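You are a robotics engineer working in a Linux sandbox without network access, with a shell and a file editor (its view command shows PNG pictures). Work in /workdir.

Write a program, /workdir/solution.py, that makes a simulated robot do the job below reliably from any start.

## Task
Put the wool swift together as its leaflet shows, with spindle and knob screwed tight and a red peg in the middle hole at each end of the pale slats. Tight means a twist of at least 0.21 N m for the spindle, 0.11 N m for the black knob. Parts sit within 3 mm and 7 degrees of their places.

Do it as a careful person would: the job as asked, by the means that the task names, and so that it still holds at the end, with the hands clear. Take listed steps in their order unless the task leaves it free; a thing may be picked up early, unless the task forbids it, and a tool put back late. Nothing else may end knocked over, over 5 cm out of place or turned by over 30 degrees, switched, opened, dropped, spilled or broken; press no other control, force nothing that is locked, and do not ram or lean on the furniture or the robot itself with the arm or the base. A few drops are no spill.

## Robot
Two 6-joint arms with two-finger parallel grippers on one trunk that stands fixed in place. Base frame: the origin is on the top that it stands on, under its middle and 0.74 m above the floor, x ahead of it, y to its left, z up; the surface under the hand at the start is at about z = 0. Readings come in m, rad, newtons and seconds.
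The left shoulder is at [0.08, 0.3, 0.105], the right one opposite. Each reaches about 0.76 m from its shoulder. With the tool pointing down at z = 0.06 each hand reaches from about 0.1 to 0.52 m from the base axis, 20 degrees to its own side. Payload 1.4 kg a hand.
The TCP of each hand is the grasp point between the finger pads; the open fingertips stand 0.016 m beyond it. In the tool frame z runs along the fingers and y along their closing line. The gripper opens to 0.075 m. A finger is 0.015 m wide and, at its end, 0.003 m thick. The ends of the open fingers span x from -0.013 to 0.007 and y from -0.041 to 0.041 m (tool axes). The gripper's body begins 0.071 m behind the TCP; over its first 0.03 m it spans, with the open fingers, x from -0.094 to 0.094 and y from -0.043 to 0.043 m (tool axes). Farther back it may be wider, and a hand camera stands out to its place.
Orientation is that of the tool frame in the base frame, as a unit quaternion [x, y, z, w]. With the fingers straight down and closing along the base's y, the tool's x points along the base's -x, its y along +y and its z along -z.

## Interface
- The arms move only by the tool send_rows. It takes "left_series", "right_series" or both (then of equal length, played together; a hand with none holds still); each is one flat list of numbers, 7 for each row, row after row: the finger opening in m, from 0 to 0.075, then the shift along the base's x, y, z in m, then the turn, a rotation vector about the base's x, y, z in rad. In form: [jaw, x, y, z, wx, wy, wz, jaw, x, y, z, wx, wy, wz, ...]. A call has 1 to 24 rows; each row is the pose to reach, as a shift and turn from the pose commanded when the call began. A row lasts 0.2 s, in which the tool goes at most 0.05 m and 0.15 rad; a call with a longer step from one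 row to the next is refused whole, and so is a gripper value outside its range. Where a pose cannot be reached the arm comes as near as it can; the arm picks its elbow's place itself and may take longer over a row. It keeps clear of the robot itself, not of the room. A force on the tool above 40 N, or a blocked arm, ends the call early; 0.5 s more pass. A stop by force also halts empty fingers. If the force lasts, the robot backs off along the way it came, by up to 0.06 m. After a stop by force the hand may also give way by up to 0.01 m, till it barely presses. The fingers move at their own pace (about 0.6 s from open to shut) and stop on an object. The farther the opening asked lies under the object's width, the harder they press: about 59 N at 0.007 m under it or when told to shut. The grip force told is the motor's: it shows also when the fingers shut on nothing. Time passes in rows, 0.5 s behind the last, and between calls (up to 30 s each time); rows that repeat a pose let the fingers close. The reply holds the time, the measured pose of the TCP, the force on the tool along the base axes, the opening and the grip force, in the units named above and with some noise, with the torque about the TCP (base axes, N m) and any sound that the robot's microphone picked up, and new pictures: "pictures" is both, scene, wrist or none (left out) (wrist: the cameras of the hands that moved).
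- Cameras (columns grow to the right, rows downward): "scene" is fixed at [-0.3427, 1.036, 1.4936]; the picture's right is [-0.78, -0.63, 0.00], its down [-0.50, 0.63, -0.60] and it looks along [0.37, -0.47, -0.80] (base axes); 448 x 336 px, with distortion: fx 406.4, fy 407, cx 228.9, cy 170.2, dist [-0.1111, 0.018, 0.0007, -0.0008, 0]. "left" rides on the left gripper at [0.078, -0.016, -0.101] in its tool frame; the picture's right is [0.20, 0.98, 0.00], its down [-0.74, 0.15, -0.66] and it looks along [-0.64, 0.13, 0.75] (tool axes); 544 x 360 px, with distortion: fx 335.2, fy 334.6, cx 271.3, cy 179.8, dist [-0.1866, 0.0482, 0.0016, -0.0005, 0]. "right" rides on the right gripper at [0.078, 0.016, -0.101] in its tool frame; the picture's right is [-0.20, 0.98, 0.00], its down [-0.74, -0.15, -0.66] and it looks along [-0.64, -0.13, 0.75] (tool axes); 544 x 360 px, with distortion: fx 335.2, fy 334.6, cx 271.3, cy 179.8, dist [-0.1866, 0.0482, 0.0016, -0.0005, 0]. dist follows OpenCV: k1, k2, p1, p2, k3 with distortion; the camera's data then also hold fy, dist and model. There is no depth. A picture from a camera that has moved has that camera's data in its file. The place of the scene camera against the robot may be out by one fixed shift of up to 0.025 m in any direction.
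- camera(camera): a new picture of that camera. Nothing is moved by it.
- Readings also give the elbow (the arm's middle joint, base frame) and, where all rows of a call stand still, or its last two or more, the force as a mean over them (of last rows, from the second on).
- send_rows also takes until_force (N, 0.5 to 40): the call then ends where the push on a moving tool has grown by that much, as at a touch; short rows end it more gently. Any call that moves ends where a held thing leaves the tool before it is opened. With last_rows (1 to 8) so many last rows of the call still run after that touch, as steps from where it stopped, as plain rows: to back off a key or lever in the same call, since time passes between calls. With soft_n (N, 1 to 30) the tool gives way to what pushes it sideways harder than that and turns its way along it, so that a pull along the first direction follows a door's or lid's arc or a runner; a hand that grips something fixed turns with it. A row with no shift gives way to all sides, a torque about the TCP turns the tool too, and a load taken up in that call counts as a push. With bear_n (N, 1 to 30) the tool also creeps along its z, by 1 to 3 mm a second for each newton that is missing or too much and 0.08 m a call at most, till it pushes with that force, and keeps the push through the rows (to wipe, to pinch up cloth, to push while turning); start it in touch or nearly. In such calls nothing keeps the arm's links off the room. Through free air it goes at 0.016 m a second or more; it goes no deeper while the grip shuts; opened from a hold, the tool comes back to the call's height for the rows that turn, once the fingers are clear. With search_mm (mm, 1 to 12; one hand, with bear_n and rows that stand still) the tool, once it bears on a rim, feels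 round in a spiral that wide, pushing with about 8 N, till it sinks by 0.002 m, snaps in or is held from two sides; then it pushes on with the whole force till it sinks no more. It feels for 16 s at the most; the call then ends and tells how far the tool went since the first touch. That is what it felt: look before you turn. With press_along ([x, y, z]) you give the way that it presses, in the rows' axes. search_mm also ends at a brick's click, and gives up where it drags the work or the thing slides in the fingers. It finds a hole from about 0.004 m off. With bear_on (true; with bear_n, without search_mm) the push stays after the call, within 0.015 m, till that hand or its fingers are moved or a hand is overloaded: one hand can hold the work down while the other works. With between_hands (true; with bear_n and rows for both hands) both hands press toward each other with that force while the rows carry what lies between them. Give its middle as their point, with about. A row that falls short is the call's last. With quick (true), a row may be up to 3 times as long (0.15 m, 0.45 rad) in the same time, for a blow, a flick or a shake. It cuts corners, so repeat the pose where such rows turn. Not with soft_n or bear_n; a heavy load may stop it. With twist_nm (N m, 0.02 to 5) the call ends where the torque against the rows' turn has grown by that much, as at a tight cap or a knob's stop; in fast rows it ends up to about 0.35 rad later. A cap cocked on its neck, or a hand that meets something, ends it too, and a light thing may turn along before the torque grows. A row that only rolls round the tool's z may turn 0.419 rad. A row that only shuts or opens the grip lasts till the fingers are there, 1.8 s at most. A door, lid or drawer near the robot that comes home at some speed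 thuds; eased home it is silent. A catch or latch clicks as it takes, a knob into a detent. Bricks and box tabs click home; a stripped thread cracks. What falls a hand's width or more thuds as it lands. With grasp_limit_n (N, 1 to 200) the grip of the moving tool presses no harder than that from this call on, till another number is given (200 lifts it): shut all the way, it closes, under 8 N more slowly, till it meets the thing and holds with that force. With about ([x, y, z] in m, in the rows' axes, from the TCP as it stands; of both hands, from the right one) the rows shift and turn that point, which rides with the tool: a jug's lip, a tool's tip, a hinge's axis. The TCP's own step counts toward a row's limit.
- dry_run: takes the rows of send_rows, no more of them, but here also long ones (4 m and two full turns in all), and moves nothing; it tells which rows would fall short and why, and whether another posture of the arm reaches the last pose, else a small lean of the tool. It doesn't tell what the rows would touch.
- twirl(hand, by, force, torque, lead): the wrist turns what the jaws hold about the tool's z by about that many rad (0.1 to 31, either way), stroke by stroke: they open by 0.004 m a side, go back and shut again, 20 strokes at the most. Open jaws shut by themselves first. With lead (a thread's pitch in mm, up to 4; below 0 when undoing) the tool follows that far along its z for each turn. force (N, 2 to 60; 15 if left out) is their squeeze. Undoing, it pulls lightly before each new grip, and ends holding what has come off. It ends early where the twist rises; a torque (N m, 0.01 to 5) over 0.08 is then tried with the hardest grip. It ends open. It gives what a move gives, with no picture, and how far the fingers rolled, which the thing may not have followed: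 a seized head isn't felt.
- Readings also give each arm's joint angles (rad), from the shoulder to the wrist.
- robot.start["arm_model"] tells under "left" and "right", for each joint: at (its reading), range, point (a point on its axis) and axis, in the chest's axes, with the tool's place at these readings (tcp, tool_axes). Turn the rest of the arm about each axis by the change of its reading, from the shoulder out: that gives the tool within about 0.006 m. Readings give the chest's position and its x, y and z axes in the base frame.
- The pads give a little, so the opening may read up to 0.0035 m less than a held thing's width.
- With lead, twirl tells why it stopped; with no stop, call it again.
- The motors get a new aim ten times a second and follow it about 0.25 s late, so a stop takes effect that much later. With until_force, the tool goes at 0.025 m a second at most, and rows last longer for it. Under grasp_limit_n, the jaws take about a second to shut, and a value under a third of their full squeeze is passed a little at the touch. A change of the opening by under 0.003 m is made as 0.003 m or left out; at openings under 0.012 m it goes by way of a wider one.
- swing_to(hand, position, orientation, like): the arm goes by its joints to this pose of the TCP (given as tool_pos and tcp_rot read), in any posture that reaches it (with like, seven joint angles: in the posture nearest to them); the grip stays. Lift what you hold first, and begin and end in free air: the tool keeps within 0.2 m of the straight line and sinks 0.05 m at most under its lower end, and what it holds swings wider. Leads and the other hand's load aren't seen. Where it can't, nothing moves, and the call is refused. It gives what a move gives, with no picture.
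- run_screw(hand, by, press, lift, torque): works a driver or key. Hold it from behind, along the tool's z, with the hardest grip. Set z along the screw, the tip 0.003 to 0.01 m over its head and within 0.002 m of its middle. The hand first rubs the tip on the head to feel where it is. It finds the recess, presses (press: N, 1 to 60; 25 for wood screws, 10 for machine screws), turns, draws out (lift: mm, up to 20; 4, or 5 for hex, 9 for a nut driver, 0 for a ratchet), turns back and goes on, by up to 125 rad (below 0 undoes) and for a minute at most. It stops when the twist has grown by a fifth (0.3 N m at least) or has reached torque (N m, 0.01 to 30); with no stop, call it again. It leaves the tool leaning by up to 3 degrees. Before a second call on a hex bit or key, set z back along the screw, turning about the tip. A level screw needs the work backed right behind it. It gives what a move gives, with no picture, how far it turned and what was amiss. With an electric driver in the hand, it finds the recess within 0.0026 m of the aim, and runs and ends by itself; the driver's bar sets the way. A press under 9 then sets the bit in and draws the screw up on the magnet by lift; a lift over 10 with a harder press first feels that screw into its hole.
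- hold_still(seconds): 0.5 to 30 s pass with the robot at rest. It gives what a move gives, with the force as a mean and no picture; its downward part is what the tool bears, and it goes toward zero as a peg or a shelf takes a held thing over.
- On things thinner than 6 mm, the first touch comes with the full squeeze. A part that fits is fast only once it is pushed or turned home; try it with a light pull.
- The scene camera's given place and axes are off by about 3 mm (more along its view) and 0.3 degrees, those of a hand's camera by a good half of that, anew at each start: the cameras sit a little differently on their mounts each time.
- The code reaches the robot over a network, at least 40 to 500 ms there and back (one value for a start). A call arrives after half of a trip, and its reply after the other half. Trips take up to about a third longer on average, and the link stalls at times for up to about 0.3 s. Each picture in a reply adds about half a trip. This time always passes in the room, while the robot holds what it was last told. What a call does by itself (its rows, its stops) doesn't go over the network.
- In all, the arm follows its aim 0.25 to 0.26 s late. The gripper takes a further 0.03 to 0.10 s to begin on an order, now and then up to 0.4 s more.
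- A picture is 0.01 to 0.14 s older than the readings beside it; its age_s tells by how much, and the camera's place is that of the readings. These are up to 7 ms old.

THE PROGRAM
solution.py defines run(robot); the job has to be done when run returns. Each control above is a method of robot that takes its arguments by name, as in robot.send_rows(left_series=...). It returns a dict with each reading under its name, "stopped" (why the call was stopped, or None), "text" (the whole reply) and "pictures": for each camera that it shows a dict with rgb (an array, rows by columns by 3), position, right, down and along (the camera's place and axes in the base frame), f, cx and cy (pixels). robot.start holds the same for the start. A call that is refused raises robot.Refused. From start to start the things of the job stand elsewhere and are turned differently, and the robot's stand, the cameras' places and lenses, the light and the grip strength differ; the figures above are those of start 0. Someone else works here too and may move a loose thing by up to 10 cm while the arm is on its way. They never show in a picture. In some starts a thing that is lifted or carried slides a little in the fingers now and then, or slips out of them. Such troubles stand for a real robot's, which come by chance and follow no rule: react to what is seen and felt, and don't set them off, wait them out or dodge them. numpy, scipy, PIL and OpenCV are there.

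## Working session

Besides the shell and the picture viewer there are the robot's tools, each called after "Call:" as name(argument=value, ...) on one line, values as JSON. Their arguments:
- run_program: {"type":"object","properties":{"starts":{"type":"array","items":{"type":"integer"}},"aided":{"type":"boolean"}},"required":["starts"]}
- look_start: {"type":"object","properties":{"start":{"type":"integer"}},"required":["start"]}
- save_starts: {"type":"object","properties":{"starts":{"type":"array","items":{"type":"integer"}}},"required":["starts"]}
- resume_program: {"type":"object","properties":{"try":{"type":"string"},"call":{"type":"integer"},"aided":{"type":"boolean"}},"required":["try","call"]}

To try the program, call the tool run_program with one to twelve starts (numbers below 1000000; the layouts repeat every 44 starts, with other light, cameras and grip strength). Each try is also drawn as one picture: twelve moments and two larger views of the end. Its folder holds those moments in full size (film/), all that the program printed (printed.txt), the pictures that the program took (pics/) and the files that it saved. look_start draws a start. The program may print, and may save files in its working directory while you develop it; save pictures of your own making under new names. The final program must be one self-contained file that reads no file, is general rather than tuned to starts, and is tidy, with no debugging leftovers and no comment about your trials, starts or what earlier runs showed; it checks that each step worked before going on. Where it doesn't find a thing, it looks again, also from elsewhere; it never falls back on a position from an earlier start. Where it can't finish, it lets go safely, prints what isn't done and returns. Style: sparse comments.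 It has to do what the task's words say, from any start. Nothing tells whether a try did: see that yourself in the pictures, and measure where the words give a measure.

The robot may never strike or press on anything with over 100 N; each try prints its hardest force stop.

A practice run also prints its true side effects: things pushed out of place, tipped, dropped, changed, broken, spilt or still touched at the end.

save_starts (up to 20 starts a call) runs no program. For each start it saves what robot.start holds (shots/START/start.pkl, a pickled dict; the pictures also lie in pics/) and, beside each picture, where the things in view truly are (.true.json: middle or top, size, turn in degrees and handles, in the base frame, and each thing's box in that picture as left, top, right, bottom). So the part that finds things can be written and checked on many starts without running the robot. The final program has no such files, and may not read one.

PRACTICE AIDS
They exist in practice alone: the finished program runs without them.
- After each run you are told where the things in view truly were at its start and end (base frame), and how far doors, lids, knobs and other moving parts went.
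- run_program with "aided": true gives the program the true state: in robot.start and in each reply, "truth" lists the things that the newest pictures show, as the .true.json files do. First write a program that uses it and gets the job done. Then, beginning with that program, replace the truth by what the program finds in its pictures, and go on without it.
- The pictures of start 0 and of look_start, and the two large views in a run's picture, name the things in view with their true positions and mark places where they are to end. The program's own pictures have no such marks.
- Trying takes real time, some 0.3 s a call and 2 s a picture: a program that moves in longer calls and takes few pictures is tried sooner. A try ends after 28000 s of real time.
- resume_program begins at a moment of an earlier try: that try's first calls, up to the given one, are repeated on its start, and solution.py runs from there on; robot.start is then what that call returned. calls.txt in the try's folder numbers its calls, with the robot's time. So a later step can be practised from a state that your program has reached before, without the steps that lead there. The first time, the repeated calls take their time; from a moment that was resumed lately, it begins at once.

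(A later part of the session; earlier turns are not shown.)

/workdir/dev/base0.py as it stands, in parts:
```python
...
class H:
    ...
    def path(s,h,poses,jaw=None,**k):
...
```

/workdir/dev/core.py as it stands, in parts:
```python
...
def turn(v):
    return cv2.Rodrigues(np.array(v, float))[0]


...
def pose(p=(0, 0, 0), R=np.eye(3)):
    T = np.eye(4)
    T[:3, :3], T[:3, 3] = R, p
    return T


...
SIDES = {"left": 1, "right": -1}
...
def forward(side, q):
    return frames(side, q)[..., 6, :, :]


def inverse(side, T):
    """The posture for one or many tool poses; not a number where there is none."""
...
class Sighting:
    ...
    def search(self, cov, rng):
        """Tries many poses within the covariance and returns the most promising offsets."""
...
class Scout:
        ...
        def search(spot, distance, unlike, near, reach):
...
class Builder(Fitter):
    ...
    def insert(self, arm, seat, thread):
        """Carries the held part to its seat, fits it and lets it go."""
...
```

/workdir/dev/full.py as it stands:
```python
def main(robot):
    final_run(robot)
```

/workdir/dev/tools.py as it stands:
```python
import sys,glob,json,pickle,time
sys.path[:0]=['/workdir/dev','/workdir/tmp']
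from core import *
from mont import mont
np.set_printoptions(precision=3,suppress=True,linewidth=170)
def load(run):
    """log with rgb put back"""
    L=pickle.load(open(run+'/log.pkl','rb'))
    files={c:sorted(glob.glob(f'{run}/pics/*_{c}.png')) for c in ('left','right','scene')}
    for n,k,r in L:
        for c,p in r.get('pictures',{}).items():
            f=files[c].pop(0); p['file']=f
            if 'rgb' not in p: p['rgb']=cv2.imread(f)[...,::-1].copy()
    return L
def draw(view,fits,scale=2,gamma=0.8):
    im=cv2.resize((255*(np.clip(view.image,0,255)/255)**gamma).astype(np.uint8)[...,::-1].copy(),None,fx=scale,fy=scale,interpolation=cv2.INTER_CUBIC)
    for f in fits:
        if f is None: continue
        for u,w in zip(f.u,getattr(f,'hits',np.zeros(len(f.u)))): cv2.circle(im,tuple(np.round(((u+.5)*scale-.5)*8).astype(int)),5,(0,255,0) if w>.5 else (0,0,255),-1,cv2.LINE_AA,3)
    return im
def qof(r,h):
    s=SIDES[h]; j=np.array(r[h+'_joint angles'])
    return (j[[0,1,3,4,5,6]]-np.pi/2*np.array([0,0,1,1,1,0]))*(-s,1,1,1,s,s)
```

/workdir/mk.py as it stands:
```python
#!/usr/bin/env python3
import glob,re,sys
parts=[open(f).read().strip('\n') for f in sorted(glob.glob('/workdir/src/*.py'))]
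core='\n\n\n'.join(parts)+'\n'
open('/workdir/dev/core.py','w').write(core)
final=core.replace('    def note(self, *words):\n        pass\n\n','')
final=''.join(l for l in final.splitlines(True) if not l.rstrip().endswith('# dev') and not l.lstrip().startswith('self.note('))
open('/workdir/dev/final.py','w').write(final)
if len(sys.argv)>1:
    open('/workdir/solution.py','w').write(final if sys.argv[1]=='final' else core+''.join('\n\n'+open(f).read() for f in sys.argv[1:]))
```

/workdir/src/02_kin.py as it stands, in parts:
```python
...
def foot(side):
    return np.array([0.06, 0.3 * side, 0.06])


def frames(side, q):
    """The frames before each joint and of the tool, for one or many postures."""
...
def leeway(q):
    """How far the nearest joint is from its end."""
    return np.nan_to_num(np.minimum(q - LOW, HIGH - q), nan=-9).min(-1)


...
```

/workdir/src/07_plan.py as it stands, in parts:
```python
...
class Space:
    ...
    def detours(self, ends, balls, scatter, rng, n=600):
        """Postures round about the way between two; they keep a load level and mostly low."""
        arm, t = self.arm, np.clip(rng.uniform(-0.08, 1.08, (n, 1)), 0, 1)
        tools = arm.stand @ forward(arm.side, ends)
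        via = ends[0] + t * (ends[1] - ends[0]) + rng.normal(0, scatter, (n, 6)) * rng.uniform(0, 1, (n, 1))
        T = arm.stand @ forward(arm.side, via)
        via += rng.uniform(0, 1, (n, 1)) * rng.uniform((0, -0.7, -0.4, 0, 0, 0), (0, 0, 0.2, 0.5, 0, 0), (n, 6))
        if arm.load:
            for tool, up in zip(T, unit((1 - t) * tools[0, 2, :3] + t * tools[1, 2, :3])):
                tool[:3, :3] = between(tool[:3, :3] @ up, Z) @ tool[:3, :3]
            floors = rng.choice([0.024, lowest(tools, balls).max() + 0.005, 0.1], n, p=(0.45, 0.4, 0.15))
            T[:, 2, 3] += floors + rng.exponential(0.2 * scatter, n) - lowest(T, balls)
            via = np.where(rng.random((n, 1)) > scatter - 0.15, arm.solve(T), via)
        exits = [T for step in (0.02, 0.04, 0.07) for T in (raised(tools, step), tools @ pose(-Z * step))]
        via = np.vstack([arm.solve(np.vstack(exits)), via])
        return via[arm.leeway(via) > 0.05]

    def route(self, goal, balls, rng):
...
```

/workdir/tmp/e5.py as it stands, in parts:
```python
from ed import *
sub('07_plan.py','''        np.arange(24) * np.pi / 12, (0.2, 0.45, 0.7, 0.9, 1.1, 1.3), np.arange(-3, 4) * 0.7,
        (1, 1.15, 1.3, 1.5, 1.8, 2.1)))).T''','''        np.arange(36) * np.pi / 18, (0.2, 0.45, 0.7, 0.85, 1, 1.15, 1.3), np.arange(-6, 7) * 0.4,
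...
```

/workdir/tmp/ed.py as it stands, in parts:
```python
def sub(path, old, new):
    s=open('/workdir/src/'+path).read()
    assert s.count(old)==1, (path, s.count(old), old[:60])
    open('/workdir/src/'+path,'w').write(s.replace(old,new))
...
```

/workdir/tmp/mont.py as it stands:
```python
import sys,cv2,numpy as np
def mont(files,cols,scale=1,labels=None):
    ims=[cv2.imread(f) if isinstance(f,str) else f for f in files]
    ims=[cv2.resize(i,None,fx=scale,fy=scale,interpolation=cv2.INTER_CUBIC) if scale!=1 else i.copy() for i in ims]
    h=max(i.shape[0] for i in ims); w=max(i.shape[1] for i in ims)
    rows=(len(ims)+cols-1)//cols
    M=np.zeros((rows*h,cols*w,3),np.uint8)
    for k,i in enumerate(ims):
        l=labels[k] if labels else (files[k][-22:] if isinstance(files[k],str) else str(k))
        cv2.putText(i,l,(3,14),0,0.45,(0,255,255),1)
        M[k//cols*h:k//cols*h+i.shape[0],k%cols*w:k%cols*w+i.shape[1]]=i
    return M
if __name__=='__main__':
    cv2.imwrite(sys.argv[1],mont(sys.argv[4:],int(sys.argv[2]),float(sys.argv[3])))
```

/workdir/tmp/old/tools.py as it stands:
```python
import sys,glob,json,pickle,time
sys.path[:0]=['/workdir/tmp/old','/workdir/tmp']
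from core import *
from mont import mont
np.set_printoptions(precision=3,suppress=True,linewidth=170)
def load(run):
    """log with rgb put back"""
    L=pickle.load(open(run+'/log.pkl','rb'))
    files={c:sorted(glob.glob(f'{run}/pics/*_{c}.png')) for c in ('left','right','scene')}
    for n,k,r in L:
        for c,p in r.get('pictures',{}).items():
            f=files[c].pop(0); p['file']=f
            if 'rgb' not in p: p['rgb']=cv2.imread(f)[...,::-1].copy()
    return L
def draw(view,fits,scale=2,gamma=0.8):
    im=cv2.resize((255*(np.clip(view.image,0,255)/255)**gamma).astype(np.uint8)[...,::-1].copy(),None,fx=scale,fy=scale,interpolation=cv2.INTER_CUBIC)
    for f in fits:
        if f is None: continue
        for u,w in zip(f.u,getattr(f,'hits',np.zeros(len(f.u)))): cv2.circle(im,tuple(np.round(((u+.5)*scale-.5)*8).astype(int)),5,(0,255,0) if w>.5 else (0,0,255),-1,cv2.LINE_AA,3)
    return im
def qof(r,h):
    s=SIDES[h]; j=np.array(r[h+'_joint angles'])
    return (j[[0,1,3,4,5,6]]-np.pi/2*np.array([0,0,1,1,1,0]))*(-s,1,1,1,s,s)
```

Call:
run_program(starts=[157,74,37,84,41,42,45,90,48,49])

```text
start 157: the simulator could not run this start; take another

start 74: the program ran to its end; ended at 1328 s after 594 calls; force stops 0; side effects: none; picture: runs/034_start74/film.png
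truly, at the start (base frame, m): threaded base slat middle [0.422, 0.152, 0.009], turned -121.0 degrees; dark cross slat middle [0.31, 0.364, 0.009], turned -167.0 degrees; pale swift slat middle [0.45, 0.472, 0.009], turned -179.0 degrees; pale swift slat middle [0.364, 0.578, 0.009], turned -179.0 degrees; red peg middle [0.469, -0.131, 0.065], turned 70.0 degrees; red peg middle [0.522, -0.15, 0.065], turned 70.0 degrees; red peg middle [0.448, -0.187, 0.065], turned 70.0 degrees; red peg middle [0.502, -0.207, 0.065], turned 70.0 degrees; bearing disc middle [0.272, 0.173, 0.005], turned -175.0 degrees; bearing disc middle [0.348, -0.293, 0.005], turned 117.0 degrees; spindle middle [0.294, -0.12, 0.016], turned -4.0 degrees; orange cotton reel middle [0.378, -0.37, 0.023], turned 90.0 degrees; yellow cotton reel middle [0.288, -0.375, 0.023], turned 90.0 degrees; green cotton reel middle [0.368, -0.445, 0.023], turned 90.0 degrees; peg block middle [0.457, -0.159, 0.013], turned -110.0 degrees; turned column middle [0.463, -0.47, 0.04], turned 90.0 degrees
truly, at the end (base frame, m): threaded base slat middle [0.256, 0.067, 0.009], turned -145.0 degrees; dark cross slat middle [0.256, 0.067, 0.009], turned 126.0 degrees; pale swift slat middle [0.257, 0.067, 0.062], turned 80.0 degrees; pale swift slat middle [0.257, 0.067, 0.062], turned 170.0 degrees; red peg middle [0.377, 0.045, 0.11], turned 104.0 degrees; red peg middle [0.136, 0.089, 0.11], turned 109.0 degrees; red peg middle [0.278, 0.187, 0.11], turned 64.0 degrees; red peg middle [0.235, -0.053, 0.11], turned -20.0 degrees; bearing disc middle [0.257, 0.067, 0.048], turned 167.0 degrees; bearing disc middle [0.256, 0.067, 0.075], turned 152.0 degrees; spindle middle [0.256, 0.067, 0.047], turned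 -110.0 degrees; black knob middle [0.256, 0.067, 0.095], turned -129.0 degrees; blue cotton reel middle [0.283, -0.525, 0.023], turned 90.0 degrees; red cotton reel middle [0.278, -0.45, 0.023], turned 90.0 degrees; purple cotton reel middle [0.373, -0.52, 0.023], turned 90.0 degrees; yellow cotton reel middle [0.288, -0.375, 0.023], turned 90.0 degrees
The wool swift is put together.

start 37: the simulator could not run this start; take another

start 84: the program ran to its end; ended at 1552 s after 594 calls; force stops 0; side effects: none; picture: runs/034_start84/film.png
truly, at the start (base frame, m): threaded base slat middle [0.36, 0.308, 0.009], turned -95.0 degrees; dark cross slat middle [0.35, 0.506, 0.009], turned -179.0 degrees; pale swift slat middle [0.277, 0.584, 0.009], turned -179.0 degrees; pale swift slat middle [0.339, 0.645, 0.009], turned 179.0 degrees; red peg middle [0.346, 0.001, 0.065], turned 79.0 degrees; red peg middle [0.402, -0.01, 0.065], turned 79.0 degrees; red peg middle [0.335, -0.058, 0.065], turned 79.0 degrees; red peg middle [0.391, -0.068, 0.065], turned 79.0 degrees; bearing disc middle [0.214, 0.27, 0.005], turned -37.0 degrees; bearing disc middle [0.122, 0.106, 0.005], turned 13.0 degrees; spindle middle [0.246, -0.112, 0.016], turned -119.0 degrees; black knob middle [0.205, -0.158, 0.014], turned -96.0 degrees; turned column middle [0.363, -0.37, 0.04], turned 90.0 degrees; wool swift leaflet middle [0.542, 0.25, 0.133], turned -90.0 degrees; orange cotton reel middle [0.278, -0.27, 0.023], turned 90.0 degrees; green cotton reel middle [0.268, -0.345, 0.023], turned 90.0 degrees
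truly, at the end (base frame, m): threaded base slat middle [0.283, 0.316, 0.009], turned 168.0 degrees; dark cross slat middle [0.283, 0.316, 0.009], turned -101.0 degrees; pale swift slat middle [0.283, 0.316, 0.062], turned -148.0 degrees; pale swift slat middle [0.283, 0.316, 0.062], turned 122.0 degrees; red peg middle [0.181, 0.252, 0.11], turned 140.0 degrees; red peg middle [0.219, 0.421, 0.109], turned 178.0 degrees; red peg middle [0.387, 0.379, 0.11], turned 137.0 degrees; red peg middle [0.348, 0.213, 0.111], turned 101.0 degrees; bearing disc middle [0.283, 0.315, 0.075], turned 81.0 degrees; black knob middle [0.283, 0.316, 0.095], turned -22.0 degrees; reel stand base middle [0.278, -0.59, 0.09], turned -90.0 degrees; purple cotton reel middle [0.273, -0.42, 0.023], turned 90.0 degrees; green cotton reel middle [0.268, -0.345, 0.023], turned 90.0 degrees; turned column middle [0.363, -0.37, 0.04], turned 90.0 degrees; yellow cotton reel middle [0.188, -0.275, 0.023], turned 90.0 degrees; reel stand leaflet middle [0.527, -0.59, 0.133], turned -90.0 degrees
The wool swift is put together.

start 41: the program ran to its end; ended at 1609 s after 606 calls; force stops 0; side effects: none; picture: runs/034_start41/film.png
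truly, at the start (base frame, m): threaded base slat middle [0.327, -0.03, 0.009], turned -83.0 degrees; dark cross slat middle [0.276, 0.188, 0.009], turned -167.0 degrees; pale swift slat middle [0.529, 0.322, 0.009], turned 174.0 degrees; pale swift slat middle [0.485, 0.427, 0.009], turned -177.0 degrees; red peg middle [0.473, -0.285, 0.065], turned 61.0 degrees; red peg middle [0.523, -0.312, 0.065], turned 61.0 degrees; red peg middle [0.444, -0.338, 0.065], turned 62.0 degrees; red peg middle [0.494, -0.365, 0.065], turned 61.0 degrees; bearing disc middle [0.449, -0.044, 0.005], turned 40.0 degrees; bearing disc middle [0.246, -0.217, 0.005], turned 56.0 degrees; spindle middle [0.297, -0.306, 0.016], turned -178.0 degrees; black knob middle [0.223, -0.431, 0.014], turned -34.0 degrees; yellow cotton reel middle [0.288, -0.525, 0.023], turned 90.0 degrees; red cotton reel middle [0.278, -0.6, 0.023], turned 90.0 degrees; orange cotton reel middle [0.378, -0.52, 0.023], turned 90.0 degrees; green cotton reel middle [0.368, -0.595, 0.023], turned 90.0 degrees
truly, at the end (base frame, m): threaded base slat middle [0.239, -0.033, 0.009], turned -177.0 degrees; dark cross slat middle [0.239, -0.033, 0.009], turned 93.0 degrees; pale swift slat middle [0.239, -0.033, 0.062], turned 138.0 degrees; pale swift slat middle [0.239, -0.033, 0.062], turned 48.0 degrees; red peg middle [0.33, -0.115, 0.11], turned -129.0 degrees; red peg middle [0.148, 0.048, 0.11], turned -86.0 degrees; red peg middle [0.321, 0.057, 0.11], turned 118.0 degrees; red peg middle [0.157, -0.123, 0.11], turned 16.0 degrees; bearing disc middle [0.239, -0.033, 0.075], turned 26.0 degrees; spindle middle [0.239, -0.033, 0.047], turned -137.0 degrees; black knob middle [0.239, -0.033, 0.095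], turned 53.0 degrees; red cotton reel middle [0.278, -0.6, 0.023], turned 90.0 degrees; yellow cotton reel middle [0.288, -0.525, 0.023], turned 90.0 degrees; blue cotton reel middle [0.283, -0.675, 0.023], turned 90.0 degrees; green cotton reel middle [0.368, -0.595, 0.023], turned 90.0 degrees; orange cotton reel middle [0.378, -0.52, 0.023], turned 90.0 degrees
Trying again: the base slat is not where it was.
Trying again: the base slat is not where it was.
Trying again: a pose was out of reach.
The wool swift is put together.

start 42: the simulator could not run this start; take another

start 45: the program ran to its end; ended at 1361 s after 542 calls; force stops 0; side effects: none; picture: runs/034_start45/film.png
truly, at the start (base frame, m): threaded base slat middle [0.298, 0.121, 0.009], turned 72.0 degrees; dark cross slat middle [0.288, 0.393, 0.009], turned 170.0 degrees; pale swift slat middle [0.229, 0.516, 0.009], turned -7.0 degrees; pale swift slat middle [0.346, 0.594, 0.009], turned 178.0 degrees; red peg middle [0.389, -0.093, 0.065], turned 80.0 degrees; red peg middle [0.445, -0.103, 0.065], turned 80.0 degrees; red peg middle [0.378, -0.152, 0.065], turned 80.0 degrees; red peg middle [0.434, -0.162, 0.065], turned 80.0 degrees; bearing disc middle [0.184, -0.154, 0.005], turned 90.0 degrees; bearing disc middle [0.188, -0.005, 0.005], turned 116.0 degrees; spindle middle [0.327, -0.112, 0.055], turned 80.0 degrees; black knob middle [0.239, -0.184, 0.014], turned 83.0 degrees; orange cotton reel middle [0.328, -0.32, 0.023], turned 90.0 degrees; turned column middle [0.413, -0.42, 0.04], turned 90.0 degrees; green cotton reel middle [0.318, -0.395, 0.023], turned 90.0 degrees; yellow cotton reel middle [0.238, -0.325, 0.023],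 turned 90.0 degrees
truly, at the end (base frame, m): threaded base slat middle [0.272, 0.097, 0.009], turned 83.0 degrees; dark cross slat middle [0.272, 0.097, 0.009], turned 174.0 degrees; pale swift slat middle [0.272, 0.097, 0.062], turned -54.0 degrees; pale swift slat middle [0.272, 0.097, 0.062], turned -144.0 degrees; red peg middle [0.201, 0.196, 0.11], turned 112.0 degrees; red peg middle [0.174, 0.026, 0.109], turned 104.0 degrees; red peg middle [0.37, 0.169, 0.11], turned 69.0 degrees; red peg middle [0.344, -0.001, 0.11], turned 108.0 degrees; bearing disc middle [0.272, 0.098, 0.075], turned 143.0 degrees; black knob middle [0.272, 0.097, 0.095], turned 127.0 degrees; blue cotton reel middle [0.233, -0.475, 0.023], turned 90.0 degrees; red cotton reel middle [0.228, -0.4, 0.023], turned 90.0 degrees; reel stand base middle [0.328, -0.64, 0.09], turned -90.0 degrees; purple cotton reel middle [0.323, -0.47, 0.023], turned 90.0 degrees; green cotton reel middle [0.318, -0.395, 0.023], turned 90.0 degrees; yellow cotton reel middle [0.238, -0.325, 0.023], turned 90.0 degrees
The wool swift is put together.

start 90: the simulator could not run this start; take another

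start 48: the program ran to its end; ended at 1427 s after 588 calls; force stops 0; side effects: none; picture: runs/034_start48/film.png
truly, at the start (base frame, m): threaded base slat middle [0.388, 0.074, 0.009], turned 143.0 degrees; dark cross slat middle [0.357, 0.328, 0.009], turned -167.0 degrees; pale swift slat middle [0.428, 0.528, 0.009], turned -177.0 degrees; pale swift slat middle [0.392, 0.607, 0.009], turned 177.0 degrees; red peg middle [0.453, -0.091, 0.065], turned 91.0 degrees; red peg middle [0.51, -0.09, 0.065], turned 91.0 degrees; red peg middle [0.455, -0.151, 0.065], turned 91.0 degrees; red peg middle [0.512, -0.15, 0.065], turned 91.0 degrees; bearing disc middle [0.111, 0.02, 0.005], turned 145.0 degrees; spindle middle [0.273, -0.097, 0.016], turned 178.0 degrees; black knob middle [0.173, -0.162, 0.014], turned -17.0 degrees; orange cotton reel middle [0.378, -0.32, 0.023], turned 90.0 degrees; green cotton reel middle [0.368, -0.395, 0.023], turned 90.0 degrees; yellow cotton reel middle [0.288, -0.325, 0.023], turned 90.0 degrees; turned column middle [0.463, -0.42, 0.04], turned 90.0 degrees; red cotton reel middle [0.278, -0.4, 0.023], turned 90.0 degrees
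truly, at the end (base frame, m): threaded base slat middle [0.243, 0.05, 0.009], turned 71.0 degrees; dark cross slat middle [0.243, 0.05, 0.009], turned 162.0 degrees; pale swift slat middle [0.243, 0.05, 0.062], turned 114.0 degrees; pale swift slat middle [0.243, 0.05, 0.062], turned -157.0 degrees; red peg middle [0.292, -0.061, 0.11], turned 102.0 degrees; red peg middle [0.131, 0.002, 0.109], turned 110.0 degrees; red peg middle [0.355, 0.097, 0.111], turned 155.0 degrees; red peg middle [0.194, 0.161, 0.11], turned 107.0 degrees; bearing disc middle [0.243, 0.05, 0.075], turned 58.0 degrees; black knob middle [0.243, 0.05, 0.095], turned 32.0 degrees; blue cotton reel middle [0.283, -0.475, 0.023], turned 90.0 degrees; red cotton reel middle [0.278, -0.4, 0.023], turned 90.0 degrees; reel stand base middle [0.378, -0.64, 0.09], turned -90.0 degrees; purple cotton reel middle [0.373, -0.47, 0.023], turned 90.0 degrees; green cotton reel middle [0.368, -0.395, 0.023], turned 90.0 degrees; yellow cotton reel middle [0.288, -0.325, 0.023], turned 90.0 degrees
Trying again: the cross slat is not where it was.
The wool swift is put together.

start 49: the simulator could not run this start; take another
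```

```bash
cd /workdir; ls -d runs/034*; ls -la runs/034_start157 2>/dev/null | head; for r in runs/034*; do tail -1 $r/dbg.txt | cut -c1-100; done; cat tmp/o1.txt | cut -c1-130; dmesg 2>/dev/null | tail -3; free -m; df -h . | tail -1
```

```text
runs/034_start157
runs/034_start37
runs/034_start41
runs/034_start42
runs/034_start45
runs/034_start48
runs/034_start49
runs/034_start74
runs/034_start84
runs/034_start90
total 20576
drwxr-xr-x   4 agent agent    4096 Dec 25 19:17 .
drwxr-xr-x 100 agent agent    4096 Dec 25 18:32 ..
drwxr-xr-x   2 agent agent    4096 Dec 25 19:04 .link
-rw-r--r--   1 agent agent 6041164 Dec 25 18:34 ck_21.pkl
-rw-r--r--   1 agent agent 6045877 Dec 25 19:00 ck_39.pkl
-rw-r--r--   1 agent agent    2596 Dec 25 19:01 dbg.txt
drwxr-xr-x   2 agent agent    4096 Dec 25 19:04 pics
-rw-r--r--   1 agent agent       0 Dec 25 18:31 printed.txt
-rw-r--r--   1 agent agent  136512 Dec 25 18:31 solution.py
 39   182 hold left [50.52  0.   19.59] 0.4 0.054
 37   196 hold left [33.   0.  18.5] 0.0 0.054
606  1609 real 5167 cpu 380
 21    28 CHECKPOINT 21 21
542  1361 real 4923 cpu 376
588  1427 real 4992 cpu 378
 32   176 v88 l 
594  1328 real 5047 cpu 379
594  1552 real 5012 cpu 367
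 34   130 search disc True [ 596.96 -700.95   20.  ] [ 0.  1. -0.] [np.float64(1.7)]
025_start12 bas:2 cro:2 low:2 upp:2 spi:2 kno:1 dis:1 dis:1 blo:nan chi [4.5, 5.2] bad 2/41 26s
025_start13 bas:1 cro:1 low:1 upp:1 spi:1 kno:1 dis:1 dis:155 blo:1 chi [4.8, 5.3] bad 0/46 30s
025_start22 bas:3 cro:3 low:3 upp:3 spi:4 kno:2 dis:3 dis:MISSING blo:nan chi [8.7, 5.2] bad 0/47 35s
025_start3 bas:2 cro:2 low:2 upp:1 spi:3 kno:4 dis:2 dis:4 blo:2 chi [8.1, 15.6] bad 0/39 199s
025_start32 bas:2 cro:1 low:1 upp:2 spi:1 kno:1 dis:1 dis:1 blo:1 chi [6.1, 11.8] bad 0/41 2556s
025_start43 bas:1 cro:1 low:0 upp:2 spi:1 kno:2 dis:1 dis:2 blo:nan chi [6.3, 3.5] bad 0/42 24s
025_start5 bas:2 cro:2 low:3 upp:3 spi:1 kno:1 dis:1 dis:362 blo:nan chi [5.6, 11.9] bad 1/46 25s
025_start8 bas:1 cro:2 low:2 upp:3 spi:1 kno:1 dis:1 dis:1 blo:nan chi [11.1, 7.3] bad 1/42 30s
027_start14 bas:1 cro:1 low:1 upp:2 spi:2 kno:1 dis:2 dis:1 blo:nan chi [13.6, 4.3] bad 2/45 132s
027_start17 bas:3 cro:3 low:3 upp:2 spi:4 kno:MISSING dis:3 dis:3 blo:3 chi [8.0, 12.0] bad 1/45 2623s
027_start18 bas:1 cro:1 low:1 upp:2 spi:1 kno:3 dis:1 dis:1 blo:nan chi [4.0, 7.2] bad 0/43 47s
027_start29 bas:1 cro:0 low:0 upp:1 spi:1 kno:1 dis:1 dis:0 blo:0 chi [5.9, 5.8] bad 0/41 51s
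027_start34 bas:2 cro:1 low:1 upp:2 spi:2 kno:2 dis:302 dis:1 blo:1 chi [5.7, 6.6] bad 1/47 52s
027_start39 bas:0 cro:1 low:1 upp:1 spi:1 kno:1 dis:0 dis:1 blo:nan chi [7.1, 15.2] bad 0/45 46s
027_start47 bas:2 cro:2 low:2 upp:1 spi:3 kno:3 dis:2 dis:4 blo:2 chi [8.3, 15.4] bad 0/39 53s
027_start52 bas:2 cro:2 low:2 upp:2 spi:1 kno:3 dis:2 dis:1 blo:nan chi [10.8, 8.9] bad 1/42 45s
027_start66 bas:3 cro:3 low:4 upp:3 spi:5 kno:3 dis:3 dis:MISSING blo:nan chi [9.1, 5.8] bad 0/46 64s
027_start7 bas:1 cro:1 low:1 upp:1 spi:2 kno:1 dis:1 dis:1 blo:1 chi [5.4, 5.4] bad 2/45 52s
027_start87 bas:1 cro:1 low:1 upp:2 spi:2 kno:2 dis:1 dis:2 blo:nan chi [6.8, 3.0] bad 1/44 57s
028_start10 bas:1 cro:1 low:1 upp:2 spi:1 kno:1 dis:0 dis:0 blo:1 chi [6.1, 11.7] bad 3/44 49s
028_start4 bas:0 cro:2 low:2 upp:3 spi:0 kno:1 dis:1 dis:292 blo:nan chi [4.9, 14.5] bad 0/46 50s
028_start44 bas:1 cro:2 low:1 upp:2 spi:1 kno:0 dis:346 dis:0 blo:nan chi [4.0, 4.6] bad 0/46 54s
028_start46 bas:2 cro:0 low:1 upp:1 spi:2 kno:4 dis:2 dis:2 blo:nan chi [11.7, 6.3] bad 1/50 54s
028_start53 bas:1 cro:1 low:1 upp:1 spi:1 kno:1 dis:2 dis:1 blo:nan chi [8.9, 8.9] bad 0/46 51s
028_start6 bas:1 cro:1 low:2 upp:2 spi:0 kno:1 dis:1 dis:1 blo:0 chi [7.6, 4.7] bad 1/43 51s
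028_start61 bas:3 cro:3 low:3 upp:2 spi:5 kno:MISSING dis:3 dis:3 blo:4 chi [7.9, 12.4] bad 0/45 56s
028_start62 bas:2 cro:3 low:3 upp:3 spi:1 kno:1 dis:1 dis:2 blo:nan chi [5.1, 5.9] bad 0/40 51s
028_start82 bas:2 cro:2 low:3 upp:3 spi:2 kno:2 dis:1 dis:1 blo:1 chi [17.6, 6.2] bad 0/45 59s
028_start83 bas:0 cro:2 low:1 upp:0 spi:0 kno:2 dis:1 dis:2 blo:nan chi [7.5, 14.7] bad 0/45 39s
030_start111 bas:1 cro:2 low:2 upp:1 spi:2 kno:1 dis:0 dis:1 blo:2 chi [9.4, 6.1] bad 0/47 49s
030_start15 bas:0 cro:1 low:1 upp:1 spi:1 kno:1 dis:1 dis:1 blo:1 chi [4.4, 4.0] bad 0/48 58s
030_start19 bas:2 cro:2 low:2 upp:3 spi:1 kno:1 dis:2 dis:2 blo:nan chi [7.7, 4.3] bad 0/42 54s
030_start24 bas:1 cro:1 low:1 upp:2 spi:1 kno:2 dis:1 dis:2 blo:1 chi [11.6, 6.0] bad 0/47 49s
030_start26 bas:1 cro:1 low:1 upp:1 spi:1 kno:0 dis:1 dis:1 blo:nan chi [5.3, 4.1] bad 1/46 45s
030_start55 bas:0 cro:1 low:1 upp:2 spi:2 kno:1 dis:0 dis:1 blo:0 chi [3.8, 10.9] bad 1/45 49s
030_start60 bas:3 cro:2 low:2 upp:3 spi:2 kno:2 dis:2 dis:2 blo:nan chi [11.8, 8.2] bad 1/43 44s
030_start64 bas:2 cro:1 low:1 upp:2 spi:0 kno:1 dis:0 dis:1 blo:1 chi [4.1, 8.9] bad 1/46 59s
030_start69 bas:1 cro:1 low:1 upp:0 spi:2 kno:1 dis:1 dis:1 blo:1 chi [5.2, 3.5] bad 1/42 53s
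030_start71 bas:2 cro:1 low:2 upp:2 spi:1 kno:1 dis:2 dis:1 blo:nan chi [7.5, 4.3] bad 0/43 50s
031_start104 bas:3 cro:3 low:3 upp:4 spi:3 kno:3 dis:3 dis:3 blo:nan chi [12.1, 8.6] bad 1/43 44s
031_start113 bas:1 cro:1 low:1 upp:1 spi:2 kno:1 dis:1 dis:1 blo:1 chi [5.3, 3.7] bad 0/43 43s
031_start28 bas:2 cro:3 low:2 upp:3 spi:2 kno:1 dis:1 dis:1 blo:2 chi [11.2, 4.2] bad 1/46 51s
031_start30 bas:1 cro:1 low:1 upp:1 spi:nan kno:nan dis:1 dis:2 blo:2 chi [7.2, 5.2] bad 1/42 55s
031_start31 bas:1 cro:1 low:1 upp:2 spi:2 kno:2 dis:1 dis:1 blo:1 chi [5.1, 11.0] bad 1/48 55s
031_start33 bas:1 cro:2 low:1 upp:2 spi:1 kno:1 dis:1 dis:2 blo:nan chi [3.2, 5.2] bad 1/38 45s
031_start35 bas:2 cro:2 low:3 upp:2 spi:2 kno:2 dis:2 dis:2 blo:nan chi [7.2, 14.0] bad 1/45 54s
031_start36 bas:1 cro:1 low:2 upp:3 spi:MISSING kno:1 dis:220 dis:1 blo:0 chi [7.3, 3.2] bad 0/42 57s
031_start70 bas:1 cro:1 low:2 upp:2 spi:1 kno:0 dis:1 dis:1 blo:nan chi [5.0, 4.1] bad 0/46 54s
031_start99 bas:1 cro:0 low:1 upp:1 spi:2 kno:1 dis:1 dis:2 blo:1 chi [3.8, 11.7] bad 2/48 51s
               total        used        free      shared  buff/cache   available
Mem:            3984         380        2899          13         960        3604
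Swap:              0           0           0
/dev/vda        252G   12G   70G  15% /
```

```bash
cd /workdir && grep -n -B7 -A3 "TROUBLE" runs/034_start41/dbg.txt | sed 's/head pan, tilt: \[[^]]*\]//; s/  */ /g' | grep -v ' v[0-9]* [lr] $' | cut -c1-260 | head -50; echo; ./dbg 034_start49 "search|watch" 170 | head -30; grep -B5 -A3 TROUBLE runs/034_start48/dbg.txt | cut -c1-150
```

```text
151- 89 324 settle [-0.41 0.47 -0.83]
152- 90 326 settle [ 2.82 -1.91 -0.23]
153- 92 329 grip 0.0088 0.01
155- 97 345 v104 r !upp:267,0.40,0.3,3 !bas:122,0.49,0.3,55 dis:111,0.84,0.6,29 Mcro:74,1.00,0.8,9
156- 97 345 followed base slat [240.8 -34.37 -0.35]
157- 97 345 v105 r !upp:279,0.53,0.4,1
158: 97 345 TROUBLE the base slat is not where it was
159-100 354 v106 r low:218,0.87,0.9,17 cro:118,0.96,0.7,26 Mbas:73,0.99,0.9,5
160:100 354 TROUBLE the base slat is not where it was
162-105 371 watch left 1.4803 [-0.23 -0.89 -0.39] 0.3017
--
310-265 750 placed lower pale slat [-0.42 0.29 0.35] 0.0118 -134.526
311-265 750 DONE lower pale slat
312-265 750 bas[235,-36,0] upp[482,427,-1] kno[223,-432,0] dis[448,-45,0] peg[444,-340,10] peg[473,-287,10] peg[495,-367,10] peg[523,-314,10] blo[457,-312,0] lea[553,25,6]
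313-265 750 CHECKPOINT 265 265
314-265 750 fetch upper pale slat 1.0093 inf
315-265 750 hold left [28.52 0. 19.59] 0.4 0.054
316-266 757 < send_rows None right hand out of reach, approached as far as the arm can: row 21 (row 21: joint 4 at its end (1 is at the shoulder); short by 0.013 m and 0.052 rad)
317:266 757 TROUBLE a pose was out of reach
318-267 759 fetch upper pale slat 1.6533 inf
319-267 759 hold left [30.91 0. 19.29] 0.2 0.054

 37   177 bas[246,51,0] cro[356,329,0] low[427,530,0] upp[391,609,0] spi[277,-55,16] kno[174,-164,0] dis[316,229,0] dis[110,19,0] peg[456,-151,10] peg
 37   177 CHECKPOINT 37 37
 37   177 fetch cross slat 0.1939 inf
 37   177 hold left [33.   0.  18.5] 0.0 0.054
 39   190 v90 l !cro:136,0.19,0.6,0
 39   190 TROUBLE the cross slat is not where it was
 40   191 stray cross slat
 41   194 watch left 1.13 [ 0.44  0.49 -0.76] 0.3417
 42   194 v91 l 
```

```bash
cd /workdir && cat src/02_kin.py && cat > tmp/oor.py <<'E'
import sys; sys.path.insert(0,'/workdir/dev')
from tools import *
import re
for run in sorted(glob.glob('runs/0[23]*_start*')):
    if run<'runs/025': continue
    try: L=pickle.load(open(run+'/log.pkl','rb'))
    except Exception: continue
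    for i,(n,k,r) in enumerate(L):
        if 'out of reach' in r.get('text',''):
            m=re.search(r'(left|right) hand out of reach[^\n]*',r['text']); s=m[1]
            print(run[5:],i,len(k[s+'_series'])//7,m[0][58:170]); print('    ',np.round(L[i-1][2][s+'_joint angles'],2),'->',np.round(r[s+'_joint angles'],2))
E
python3 tmp/oor.py; python3 -c "
import pickle
d=pickle.load(open('/workdir/shots/0/start.pkl','rb'))
print([j['range'] for j in d['arm_model']['right']['joints']] if 'joints' in d['arm_model']['right'] else d['arm_model']['right'])"
```

```text
# ---------------------------------------------------------------- arm kinematics
# Joints: azimuth, shoulder, elbow, wrist pitch, wrist swing, roll. All zero is the
# upper arm upright, the forearm level and the tool pointing down.

SIDES = {"left": 1, "right": -1}
AXES = np.array([Z, Y, Y, Y, X, Z])
LINKS = np.array([(0.02, 0, 0.045), (0, 0, 0.264), (0.245, 0, 0.06), (0, 0, -0.074),
                  (0, 0, 0), (-0.044, 0, -0.1663)])
DOWN = np.diag([-1.0, 1, -1])
LOW = np.array([-2.58, -1.535, -1.535, -3.106, -1.535, -2.059])
HIGH = np.array([2.58, 2.059, 1.483, -0.035, 1.535, 2.059])


def foot(side):
    return np.array([0.06, 0.3 * side, 0.06])


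def frames(side, q):
    """The frames before each joint and of the tool, for one or many postures."""
    q = np.asarray(q)
    F = np.zeros(q.shape[:-1] + (7, 4, 4))
    F[..., 0, :, :] = pose(foot(side))
    for i in range(6):
        K = np.cross(np.eye(3), AXES[i])
        a = q[..., i, None, None]
        R = F[..., i, :3, :3] @ (np.eye(3) + np.sin(a) * K + (1 - np.cos(a)) * (K @ K))
        F[..., i + 1, :3, :3] = R @ DOWN if i == 5 else R
        F[..., i + 1, :3, 3] = F[..., i, :3, 3] + R @ LINKS[i]
    F[..., 3, 3] = 1
    return F


def forward(side, q):
    return frames(side, q)[..., 6, :, :]


def inverse(side, T):
    """The posture for one or many tool poses; not a number where there is none."""
    R = T[..., :3, :3] @ DOWN
    w = T[..., :3, 3] - R @ LINKS[5] - foot(side)
    azimuth = np.arctan2(w[..., 1], w[..., 0])
    c, s = np.cos(azimuth)[..., None], np.sin(azimuth)[..., None]
    ahead, across = c * R[..., 0, :] + s * R[..., 1, :], c * R[..., 1, :] - s * R[..., 0, :]
    pitch = np.arctan2(ahead[..., 2], R[..., 2, 2])
    r = np.hypot(w[..., 0], w[..., 1]) - 0.02 + 0.074 * np.sin(pitch)
    z = w[..., 2] - 0.045 + 0.074 * np.cos(pitch)
    d, upper, fore = np.hypot(r, z), 0.264, norm(LINKS[2])
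    with np.errstate(invalid="ignore"):
        shoulder = np.arctan2(r, z) - np.arccos((d * d + upper ** 2 - fore ** 2) / (2 * d * upper))
    slope = np.arctan2(r - upper * np.sin(shoulder), z - upper * np.cos(shoulder))
    slope = slope - np.arctan2(0.245, 0.06)
    return np.stack([azimuth, shoulder, slope - shoulder, pitch - slope,
                     -np.arcsin(np.clip(across[..., 2], -1, 1)),
                     np.arctan2(across[..., 0], across[..., 1])], -1)


def leeway(q):
    """How far the nearest joint is from its end."""
    return np.nan_to_num(np.minimum(q - LOW, HIGH - q), nan=-9).min(-1)


def jacobian(side, q, point):
    """Motion of a point on the tool, and its turn, for each joint."""
    F = frames(side, q)[:6]
    axes = np.einsum("nij,nj->ni", F[:, :3, :3], AXES)
    return np.c_[np.cross(axes, point - F[:, :3, 3]), axes].T


def downward(yaw, pitch=0.0):
    """Tool axes: closing across the heading yaw, the fingers leaning along it by pitch."""
    return turn(Z * yaw) @ turn(-Y * pitch) @ DOWN

025_start22 609 19  row 3 (row 3: joint 2 at its end (1 is at the shoulder); short by 0.03 m and 0.035 rad)
     [ 0.86 -1.46  0.    0.34  1.54  0.32 -2.04] -> [ 0.89 -1.51  0.    0.83  1.05  0.3  -2.  ]
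025_start43 95 6 row 1 (row 1: the arm would meet the robot's body; short by 0.02 m and 0.052 rad)
     [ 0.97 -0.04  0.    2.24  0.7   1.64  0.15] -> [ 0.97 -0.04  0.    2.24  0.7   1.64  0.15]
025_start43 99 4 row 1 (row 1: the arm would meet the robot's body; short by 0.017 m and 0.017 rad)
     [ 0.97 -0.04  0.    2.23  0.7   1.64  0.15] -> [ 0.97 -0.04  0.    2.23  0.7   1.64  0.15]
025_start43 101 4 row 1 (row 1: the arm would meet the robot's body; short by 0.017 m and 0.017 rad)
     [ 0.97 -0.04  0.    2.23  0.7   1.64  0.15] -> [ 0.97 -0.04  0.    2.23  0.7   1.64  0.15]
025_start43 103 4 row 1 (row 1: the arm would meet the robot's body; short by 0.017 m and 0.017 rad)
     [ 0.97 -0.04  0.    2.23  0.7   1.64  0.15] -> [ 0.97 -0.04  0.    2.23  0.7   1.64  0.15]
025_start43 105 4 row 1 (row 1: the arm would meet the robot's body; short by 0.017 m and 0.017 rad)
     [ 0.97 -0.04  0.    2.23  0.7   1.64  0.15] -> [ 0.96 -0.04  0.    2.23  0.7   1.64  0.15]
025_start43 107 4 row 1 (row 1: the arm would meet the robot's body; short by 0.017 m and 0.017 rad)
     [ 0.96 -0.04  0.    2.23  0.7   1.64  0.15] -> [ 0.96 -0.04  0.    2.23  0.7   1.64  0.15]
025_start43 109 4 row 1 (row 1: the arm would meet the robot's body; short by 0.017 m and 0.017 rad)
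     [ 0.96 -0.04  0.    2.23  0.7   1.64  0.15] -> [ 0.96 -0.04  0.    2.23  0.7   1.64  0.15]
025_start8 440 11  row 10 (row 10: the arm would meet the robot's body; short by 0.014 m and 0.052 rad)
     [ 0.74 -0.14  0.    1.65  1.27  1.   -1.06] -> [ 0.91 -0.36  0.    2.39  1.26  1.69 -0.75]
025_start8 442 3  row 2 (row 2: the arm would meet the robot's body; short by 0.007 m and 0.035 rad)
     [ 0.91 -0.36  0.    2.39  1.26  1.69 -0.75] -> [ 0.94 -0.39  0.    2.43  1.26  1.73 -0.72]
025_start8 446 11  row 10 (row 10: the arm would meet the robot's body; short by 0.016 m and 0.035 rad)
     [ 0.99 -0.38  0.    2.32  1.38  1.73 -0.69] -> [ 0.5  -0.6   0.    2.43  1.24  1.6  -0.84]
025_start8 448 3  row 1 (row 1: the arm would meet the robot's body; short by 0.014 m and 0.07 rad)
     [ 0.5  -0.6   0.    2.43  1.24  1.59 -0.85] -> [ 0.49 -0.6   0.    2.43  1.24  1.59 -0.84]
025_start8 450 3  row 1 (row 1: the arm would meet the robot's body; short by 0.015 m and 0.052 rad)
     [ 0.49 -0.6   0.    2.43  1.24  1.59 -0.84] -> [ 0.49 -0.6   0.    2.43  1.24  1.59 -0.84]
025_start8 452 3  row 1 (row 1: the arm would meet the robot's body; short by 0.014 m and 0.052 rad)
     [ 0.49 -0.6   0.    2.43  1.24  1.59 -0.84] -> [ 0.49 -0.6   0.    2.43  1.24  1.59 -0.85]
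025_start8 454 3  row 1 (row 1: the arm would meet the robot's body; short by 0.013 m and 0.052 rad)
     [ 0.49 -0.6   0.    2.43  1.24  1.59 -0.85] -> [ 0.49 -0.6   0.    2.43  1.24  1.59 -0.85]
025_start8 456 3  row 1 (row 1: the arm would meet the robot's body; short by 0.014 m and 0.052 rad)
     [ 0.49 -0.6   0.    2.43  1.24  1.59 -0.85] -> [ 0.49 -0.6   0.    2.43  1.24  1.59 -0.85]
030_start24 241 24 row 17 (row 17: the arm is stretched; short by 0.02 m and 0.035 rad)
     [-0.04  0.24  0.    0.71  1.18  1.48 -0.65] -> [ 0.33 -0.11  0.    0.22  0.94  1.48 -0.98]
031_start36 123 16  row 10 (row 10: the arm would meet the robot's body; short by 0.007 m and 0.052 rad)
{'at': [0.00803, 0.45134, 0.0, 1.28631, 1.42541, 1.55718, 0.01379], 'range': [[-2.58309, 3.01942], [-1.53589, 2.05949], [0.0, 0.0], [0.03491, 3.05433], [-1.53589, 1.53589], [0.03491, 3.10669], [-2.05949, 2.05949]], 'point': [[0.06, -0.3, -0.0409], [0.08, -0.2998, 0.0], [0.08, -0.2998, 0.0], [0.1952, -0.2989, 0.2376], [0.4467, -0.2969, 0.2561], [0.4846, -0.2966, 0.1812], [0.4444, -0.2964, 0.1468]], 'axis': [[0.0, 0.0, 1.0], [-0.0081, 1.0, 0.0], [0.0, 0.0, 0.0], [-0.0081, 1.0, 0.0], [-0.0081, 1.0, 0.0], [-0.9997, -0.0081, 0.0215], [-0.0216, 0.0134, -0.9997]], 'slides': [False, False, False, False, False, False, False], 'tcp': [0.3975, -0.2944, 0.0168], 'tool_axes': [[-0.9998, 0.0056, 0.0217], [0.0059, 0.9999, 0.0133], [-0.0216, 0.0134, -0.9997]]}Traceback (most recent call last):
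  File "/workdir/tmp/oor.py", line 11, in <module>
    print(run[5:],i,len(k[s+'_series'])//7,m[0][58:170]); print('    ',np.round(L[i-1][2][s+'_joint angles'],2),'->',np.round(r[s+'_joint angles'],2))
                                                                                ~~~~~~~~~^^^^^^^^^^^^^^^^^^^
KeyError: 'right_joint angles'
```

```bash
cd /workdir && cat > tmp/oor.py <<'E'
import sys; sys.path.insert(0,'/workdir/dev')
from tools import *
import re
for run in ('runs/031_start36','runs/033_start113','runs/034_start41'):
    L=pickle.load(open(run+'/log.pkl','rb'))
    for i,(n,k,r) in enumerate(L):
        if 'out of reach' in r.get('text',''):
            m=re.search(r'(left|right) hand out of reach[^\n]*',r['text']); s=m[1]
            prev=next(x[2] for x in L[i-1::-1] if s+'_joint angles' in x[2])
            print(run[5:],i,len(k[s+'_series'])//7,m[0][58:170]); print('    ',np.round(prev[s+'_joint angles'],2),'->',np.round(r[s+'_joint angles'],2), np.round(r[s+'_tool_pos'],3))
            side=SIDES[s]
            def ang(r):
                q=np.array(r[s+'_joint angles'])[[0,1,3,4,5,6]]
                return (q - np.pi / 2 * np.array([0, 0, 1, 1, 1, 0])) * (-side, 1, 1, 1, side, side)
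            T0=forward(side,ang(prev)); rows=np.array(k[s+'_series']).reshape(-1,7)
            Q=inverse(side,np.array([pose(T0[:3,3]+x[1:4],turn(x[4:])@T0[:3,:3]) for x in rows]))
            print(np.round(Q[::3],2))
E
python3 tmp/oor.py
```

```text
031_start36 123 16  row 10 (row 10: the arm would meet the robot's body; short by 0.007 m and 0.052 rad)
     [ 1.12 -0.15  0.    2.42 -0.13  1.63  0.06] -> [ 1.74 -0.09  0.    2.34 -0.13  2.87  1.12] [0.151 0.067 0.162]
[[ 1.19 -0.14  0.83 -1.7  -0.2  -0.17]
 [ 1.38 -0.12  0.79 -1.67 -0.59 -0.53]
 [ 1.57 -0.11  0.75 -1.65 -0.99 -0.88]
 [ 1.76 -0.09  0.71 -1.61 -1.38 -1.25]
 [ 1.83 -0.08  0.73 -1.54 -1.51 -1.37]
 [ 1.84 -0.07  0.75 -1.53 -1.51 -1.36]]
031_start36 346 24 row 11 (row 11: the arm can't take that pose from this posture; short by 0.004 m and 0.017 rad)
     [-1.22 -0.12  0.    1.36  1.29  1.63  0.03] -> [-0.29 -0.78  0.    1.44  1.31  1.7   0.24] [0.194 0.351 0.388]
[[ 1.15 -0.16 -0.18 -0.26  0.08  0.05]
 [ 0.75 -0.34 -0.16 -0.24  0.2   0.16]
 [ 0.36 -0.53 -0.14 -0.22  0.31  0.27]
 [ 0.09 -0.73 -0.12 -0.23  0.32  0.32]
 [ 1.86 -0.5  -0.32  0.96 -1.18 -1.46]
 [-0.04 -0.89  0.1  -0.35 -0.08  0.4 ]
 [-0.8  -0.96  0.26 -0.39  0.28  0.75]
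 [-1.35 -1.02  0.43 -0.43  0.44  1.02]]
033_start113 1 24  row 7 (row 7: joint 4 at its end (1 is at the shoulder); short by 0.004 m and 0.017 rad)
     [ 1.68 -0.57  0.    1.93  1.25  2.03  0.65] -> [ 1.3  -0.76  0.    1.44  1.44  2.11  0.61] [ 0.154 -0.2    0.374]
[[ 1.61 -0.6   0.31 -0.3  -0.41 -0.61]
 [ 1.22 -0.69  0.09 -0.25 -0.29 -0.49]
 [-2.8  -0.49 -0.1   1.68 -0.29  2.99]
 [ 0.63 -0.72 -0.17 -0.2  -0.15 -0.33]
 [ 0.22 -0.59 -0.18 -0.22 -0.09 -0.24]
 [-0.16 -0.46 -0.18 -0.23 -0.06 -0.16]
 [-0.54 -0.33 -0.19 -0.25 -0.02 -0.08]
 [-0.91 -0.21 -0.19 -0.26  0.01 -0.01]]
034_start41 266 24  row 21 (row 21: joint 4 at its end (1 is at the shoulder); short by 0.013 m and 0.052 rad)
     [ 1.9  -0.52  0.    2.15  1.26  2.33  1.33] -> [-0.1  -0.73  0.    1.34  1.43  2.01  0.51] [ 0.181 -0.364  0.398]
[[ 1.83 -0.58  0.52 -0.27 -0.71 -1.29]
 [ 1.59 -0.75  0.28 -0.16 -0.49 -1.1 ]
 [ 1.25 -0.77  0.19 -0.16 -0.45 -0.99]
 [ 0.86 -0.79  0.07 -0.16 -0.4  -0.85]
 [ 0.45 -0.81 -0.04 -0.16 -0.35 -0.71]
 [-3.07 -0.44 -0.09  1.67  0.31  2.56]
 [ 2.89 -0.34 -0.16  1.75  0.28  2.68]
 [-0.44 -0.63 -0.22 -0.19 -0.25 -0.38]]
```

```bash
cd /workdir && cat > tmp/e.py <<'E'
from ed import *
sub('07_plan.py','''        return via[arm.leeway(via) > 0.05]
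''','''        return via[(arm.leeway(via) > 0.05) & (outreach(via) > 0.055)]
''')
sub('02_kin.py','''def jacobian(''','''def outreach(q):
    """How far out from the azimuth's axis the wrist is; close to it the robot loses its way."""
    return frames(0, q * (0, 1, 1, 1, 1, 1))[..., 4, 0, 3] - foot(0)[0]


def jacobian(''')
E
cd tmp && python3 e.py && cd .. && ./mk.py dev/harness.py dev/full.py && (seq 0 43 | sed 's/^23$/67/' | timeout 570 tmp/par tmp/o2.txt tmp/mock.py; cut -c1-200 tmp/o2.txt)
```

```text
0 ok 45s rows 2576 pics 128 ['9strokes', 'noview disc@r[310, 175]', '13strokes', 'noview peg@r[197, 222]']
5 ok 60s rows 2914 pics 131 ['8strokes', '13strokes', 'noview peg@r[167, 181]']
6 ok 43s rows 2714 pics 130 ['9strokes', '13strokes', 'noview peg@r[174, 131]']
1 ok 83s rows 2670 pics 132 ['T:there is no free way for the left arm', '8strokes', 'noview knob@r[272, 100]', '13strokes', 'noview peg@r[198, 197]']
7 ok 32s rows 2545 pics 124 ['9strokes', 'noview disc@r[247, 75]', 'noview knob@r[247, 75]', '13strokes', 'noview peg@r[247, 197]', 'noview peg@r[125, 75]']
2 ok 31s rows 2798 pics 130 ['9strokes', 'noview lower pale slat@l[247, -75]', 'noview upper pale slat@l[247, -75]', '13strokes']
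8 ok 46s rows 2877 pics 135 ['9strokes', '13strokes', 'noview peg@r[244, 233]', 'noview peg@r[139, 97]']
3 ok 77s rows 2752 pics 128 ['9strokes', 'noview disc@r[235, 50]', '13strokes', 'noview peg@r[122, 97]']
9 ok 76s rows 2906 pics 132 ['9strokes', '13strokes']
4 ok 84s rows 2586 pics 130 ['9strokes', '13strokes', 'noview peg@r[217, 224]']
10 ok 117s rows 2721 pics 130 ['9strokes', '13strokes', 'noview peg@r[174, 156]']
15 ok 73s rows 2889 pics 137 ['relay spindle', '9strokes', '13strokes']
11 ok 100s rows 2744 pics 129 ['relay spindle', '9strokes', 'noview disc@r[235, 75]', '13strokes', 'noview peg@r[267, 193]', 'noview peg@r[117, 107]']
16 ok 108s rows 2700 pics 129 ['relay spindle', '9strokes', 'noview disc@r[260, 125]', 'noview knob@r[260, 125]', '13strokes', 'noview peg@r[199, 231]', 'noview peg@r[154, 64]', 'noview -']
12 ok 84s rows 2597 pics 128 ['9strokes', '13strokes', 'noview peg@r[263, 263]', 'noview peg@r[197, 103]', 'noview -']
```

```bash
cd /workdir && ps aux --sort=-%cpu | head -8 | cut -c1-160
```

```text
USER       PID %CPU %MEM    VSZ   RSS TTY      STAT START   TIME COMMAND
root        51  1.1  0.0      0     0 ?        S    04:26  10:24 [kswapd0]
root     14564  0.8  0.0      0     0 ?        I    19:17   0:28 [kdamond.0]
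root         1  0.7  0.3  67736 15140 ?        S<Ll 04:26   7:01 /process_api --firecracker-init --addr 0.0.0.0:2024 --max-ws-buffer-size 32768 --block-local-co
root       353  0.1  0.0      0     0 ?        I<   04:26   1:12 [kworker/1:1H-kblockd]
root      5795  0.0  0.0      0     0 ?        I    19:55   0:00 [kworker/0:0-virtio_vsock]
root        43  0.0  0.0      0     0 ?        SN   04:26   0:16 [khugepaged]
```

```bash
cd /workdir && (echo 13 14 $(seq 17 43) | tr ' ' '\n' | sed 's/^23$/67/' | tmp/par tmp/o3.txt tmp/mock.py; grep -c ' ok ' tmp/o3.txt; grep -E "T:|relay|locate" tmp/o3.txt | sed "s/'noview[^']*',\? \?//g" | cut -c1-200; grep -v ' ok ' tmp/o3.txt | head)
```

```text
Still running in the background as job /tmp/bash_jobs.1000/33547644e810 (pid 7387).
```

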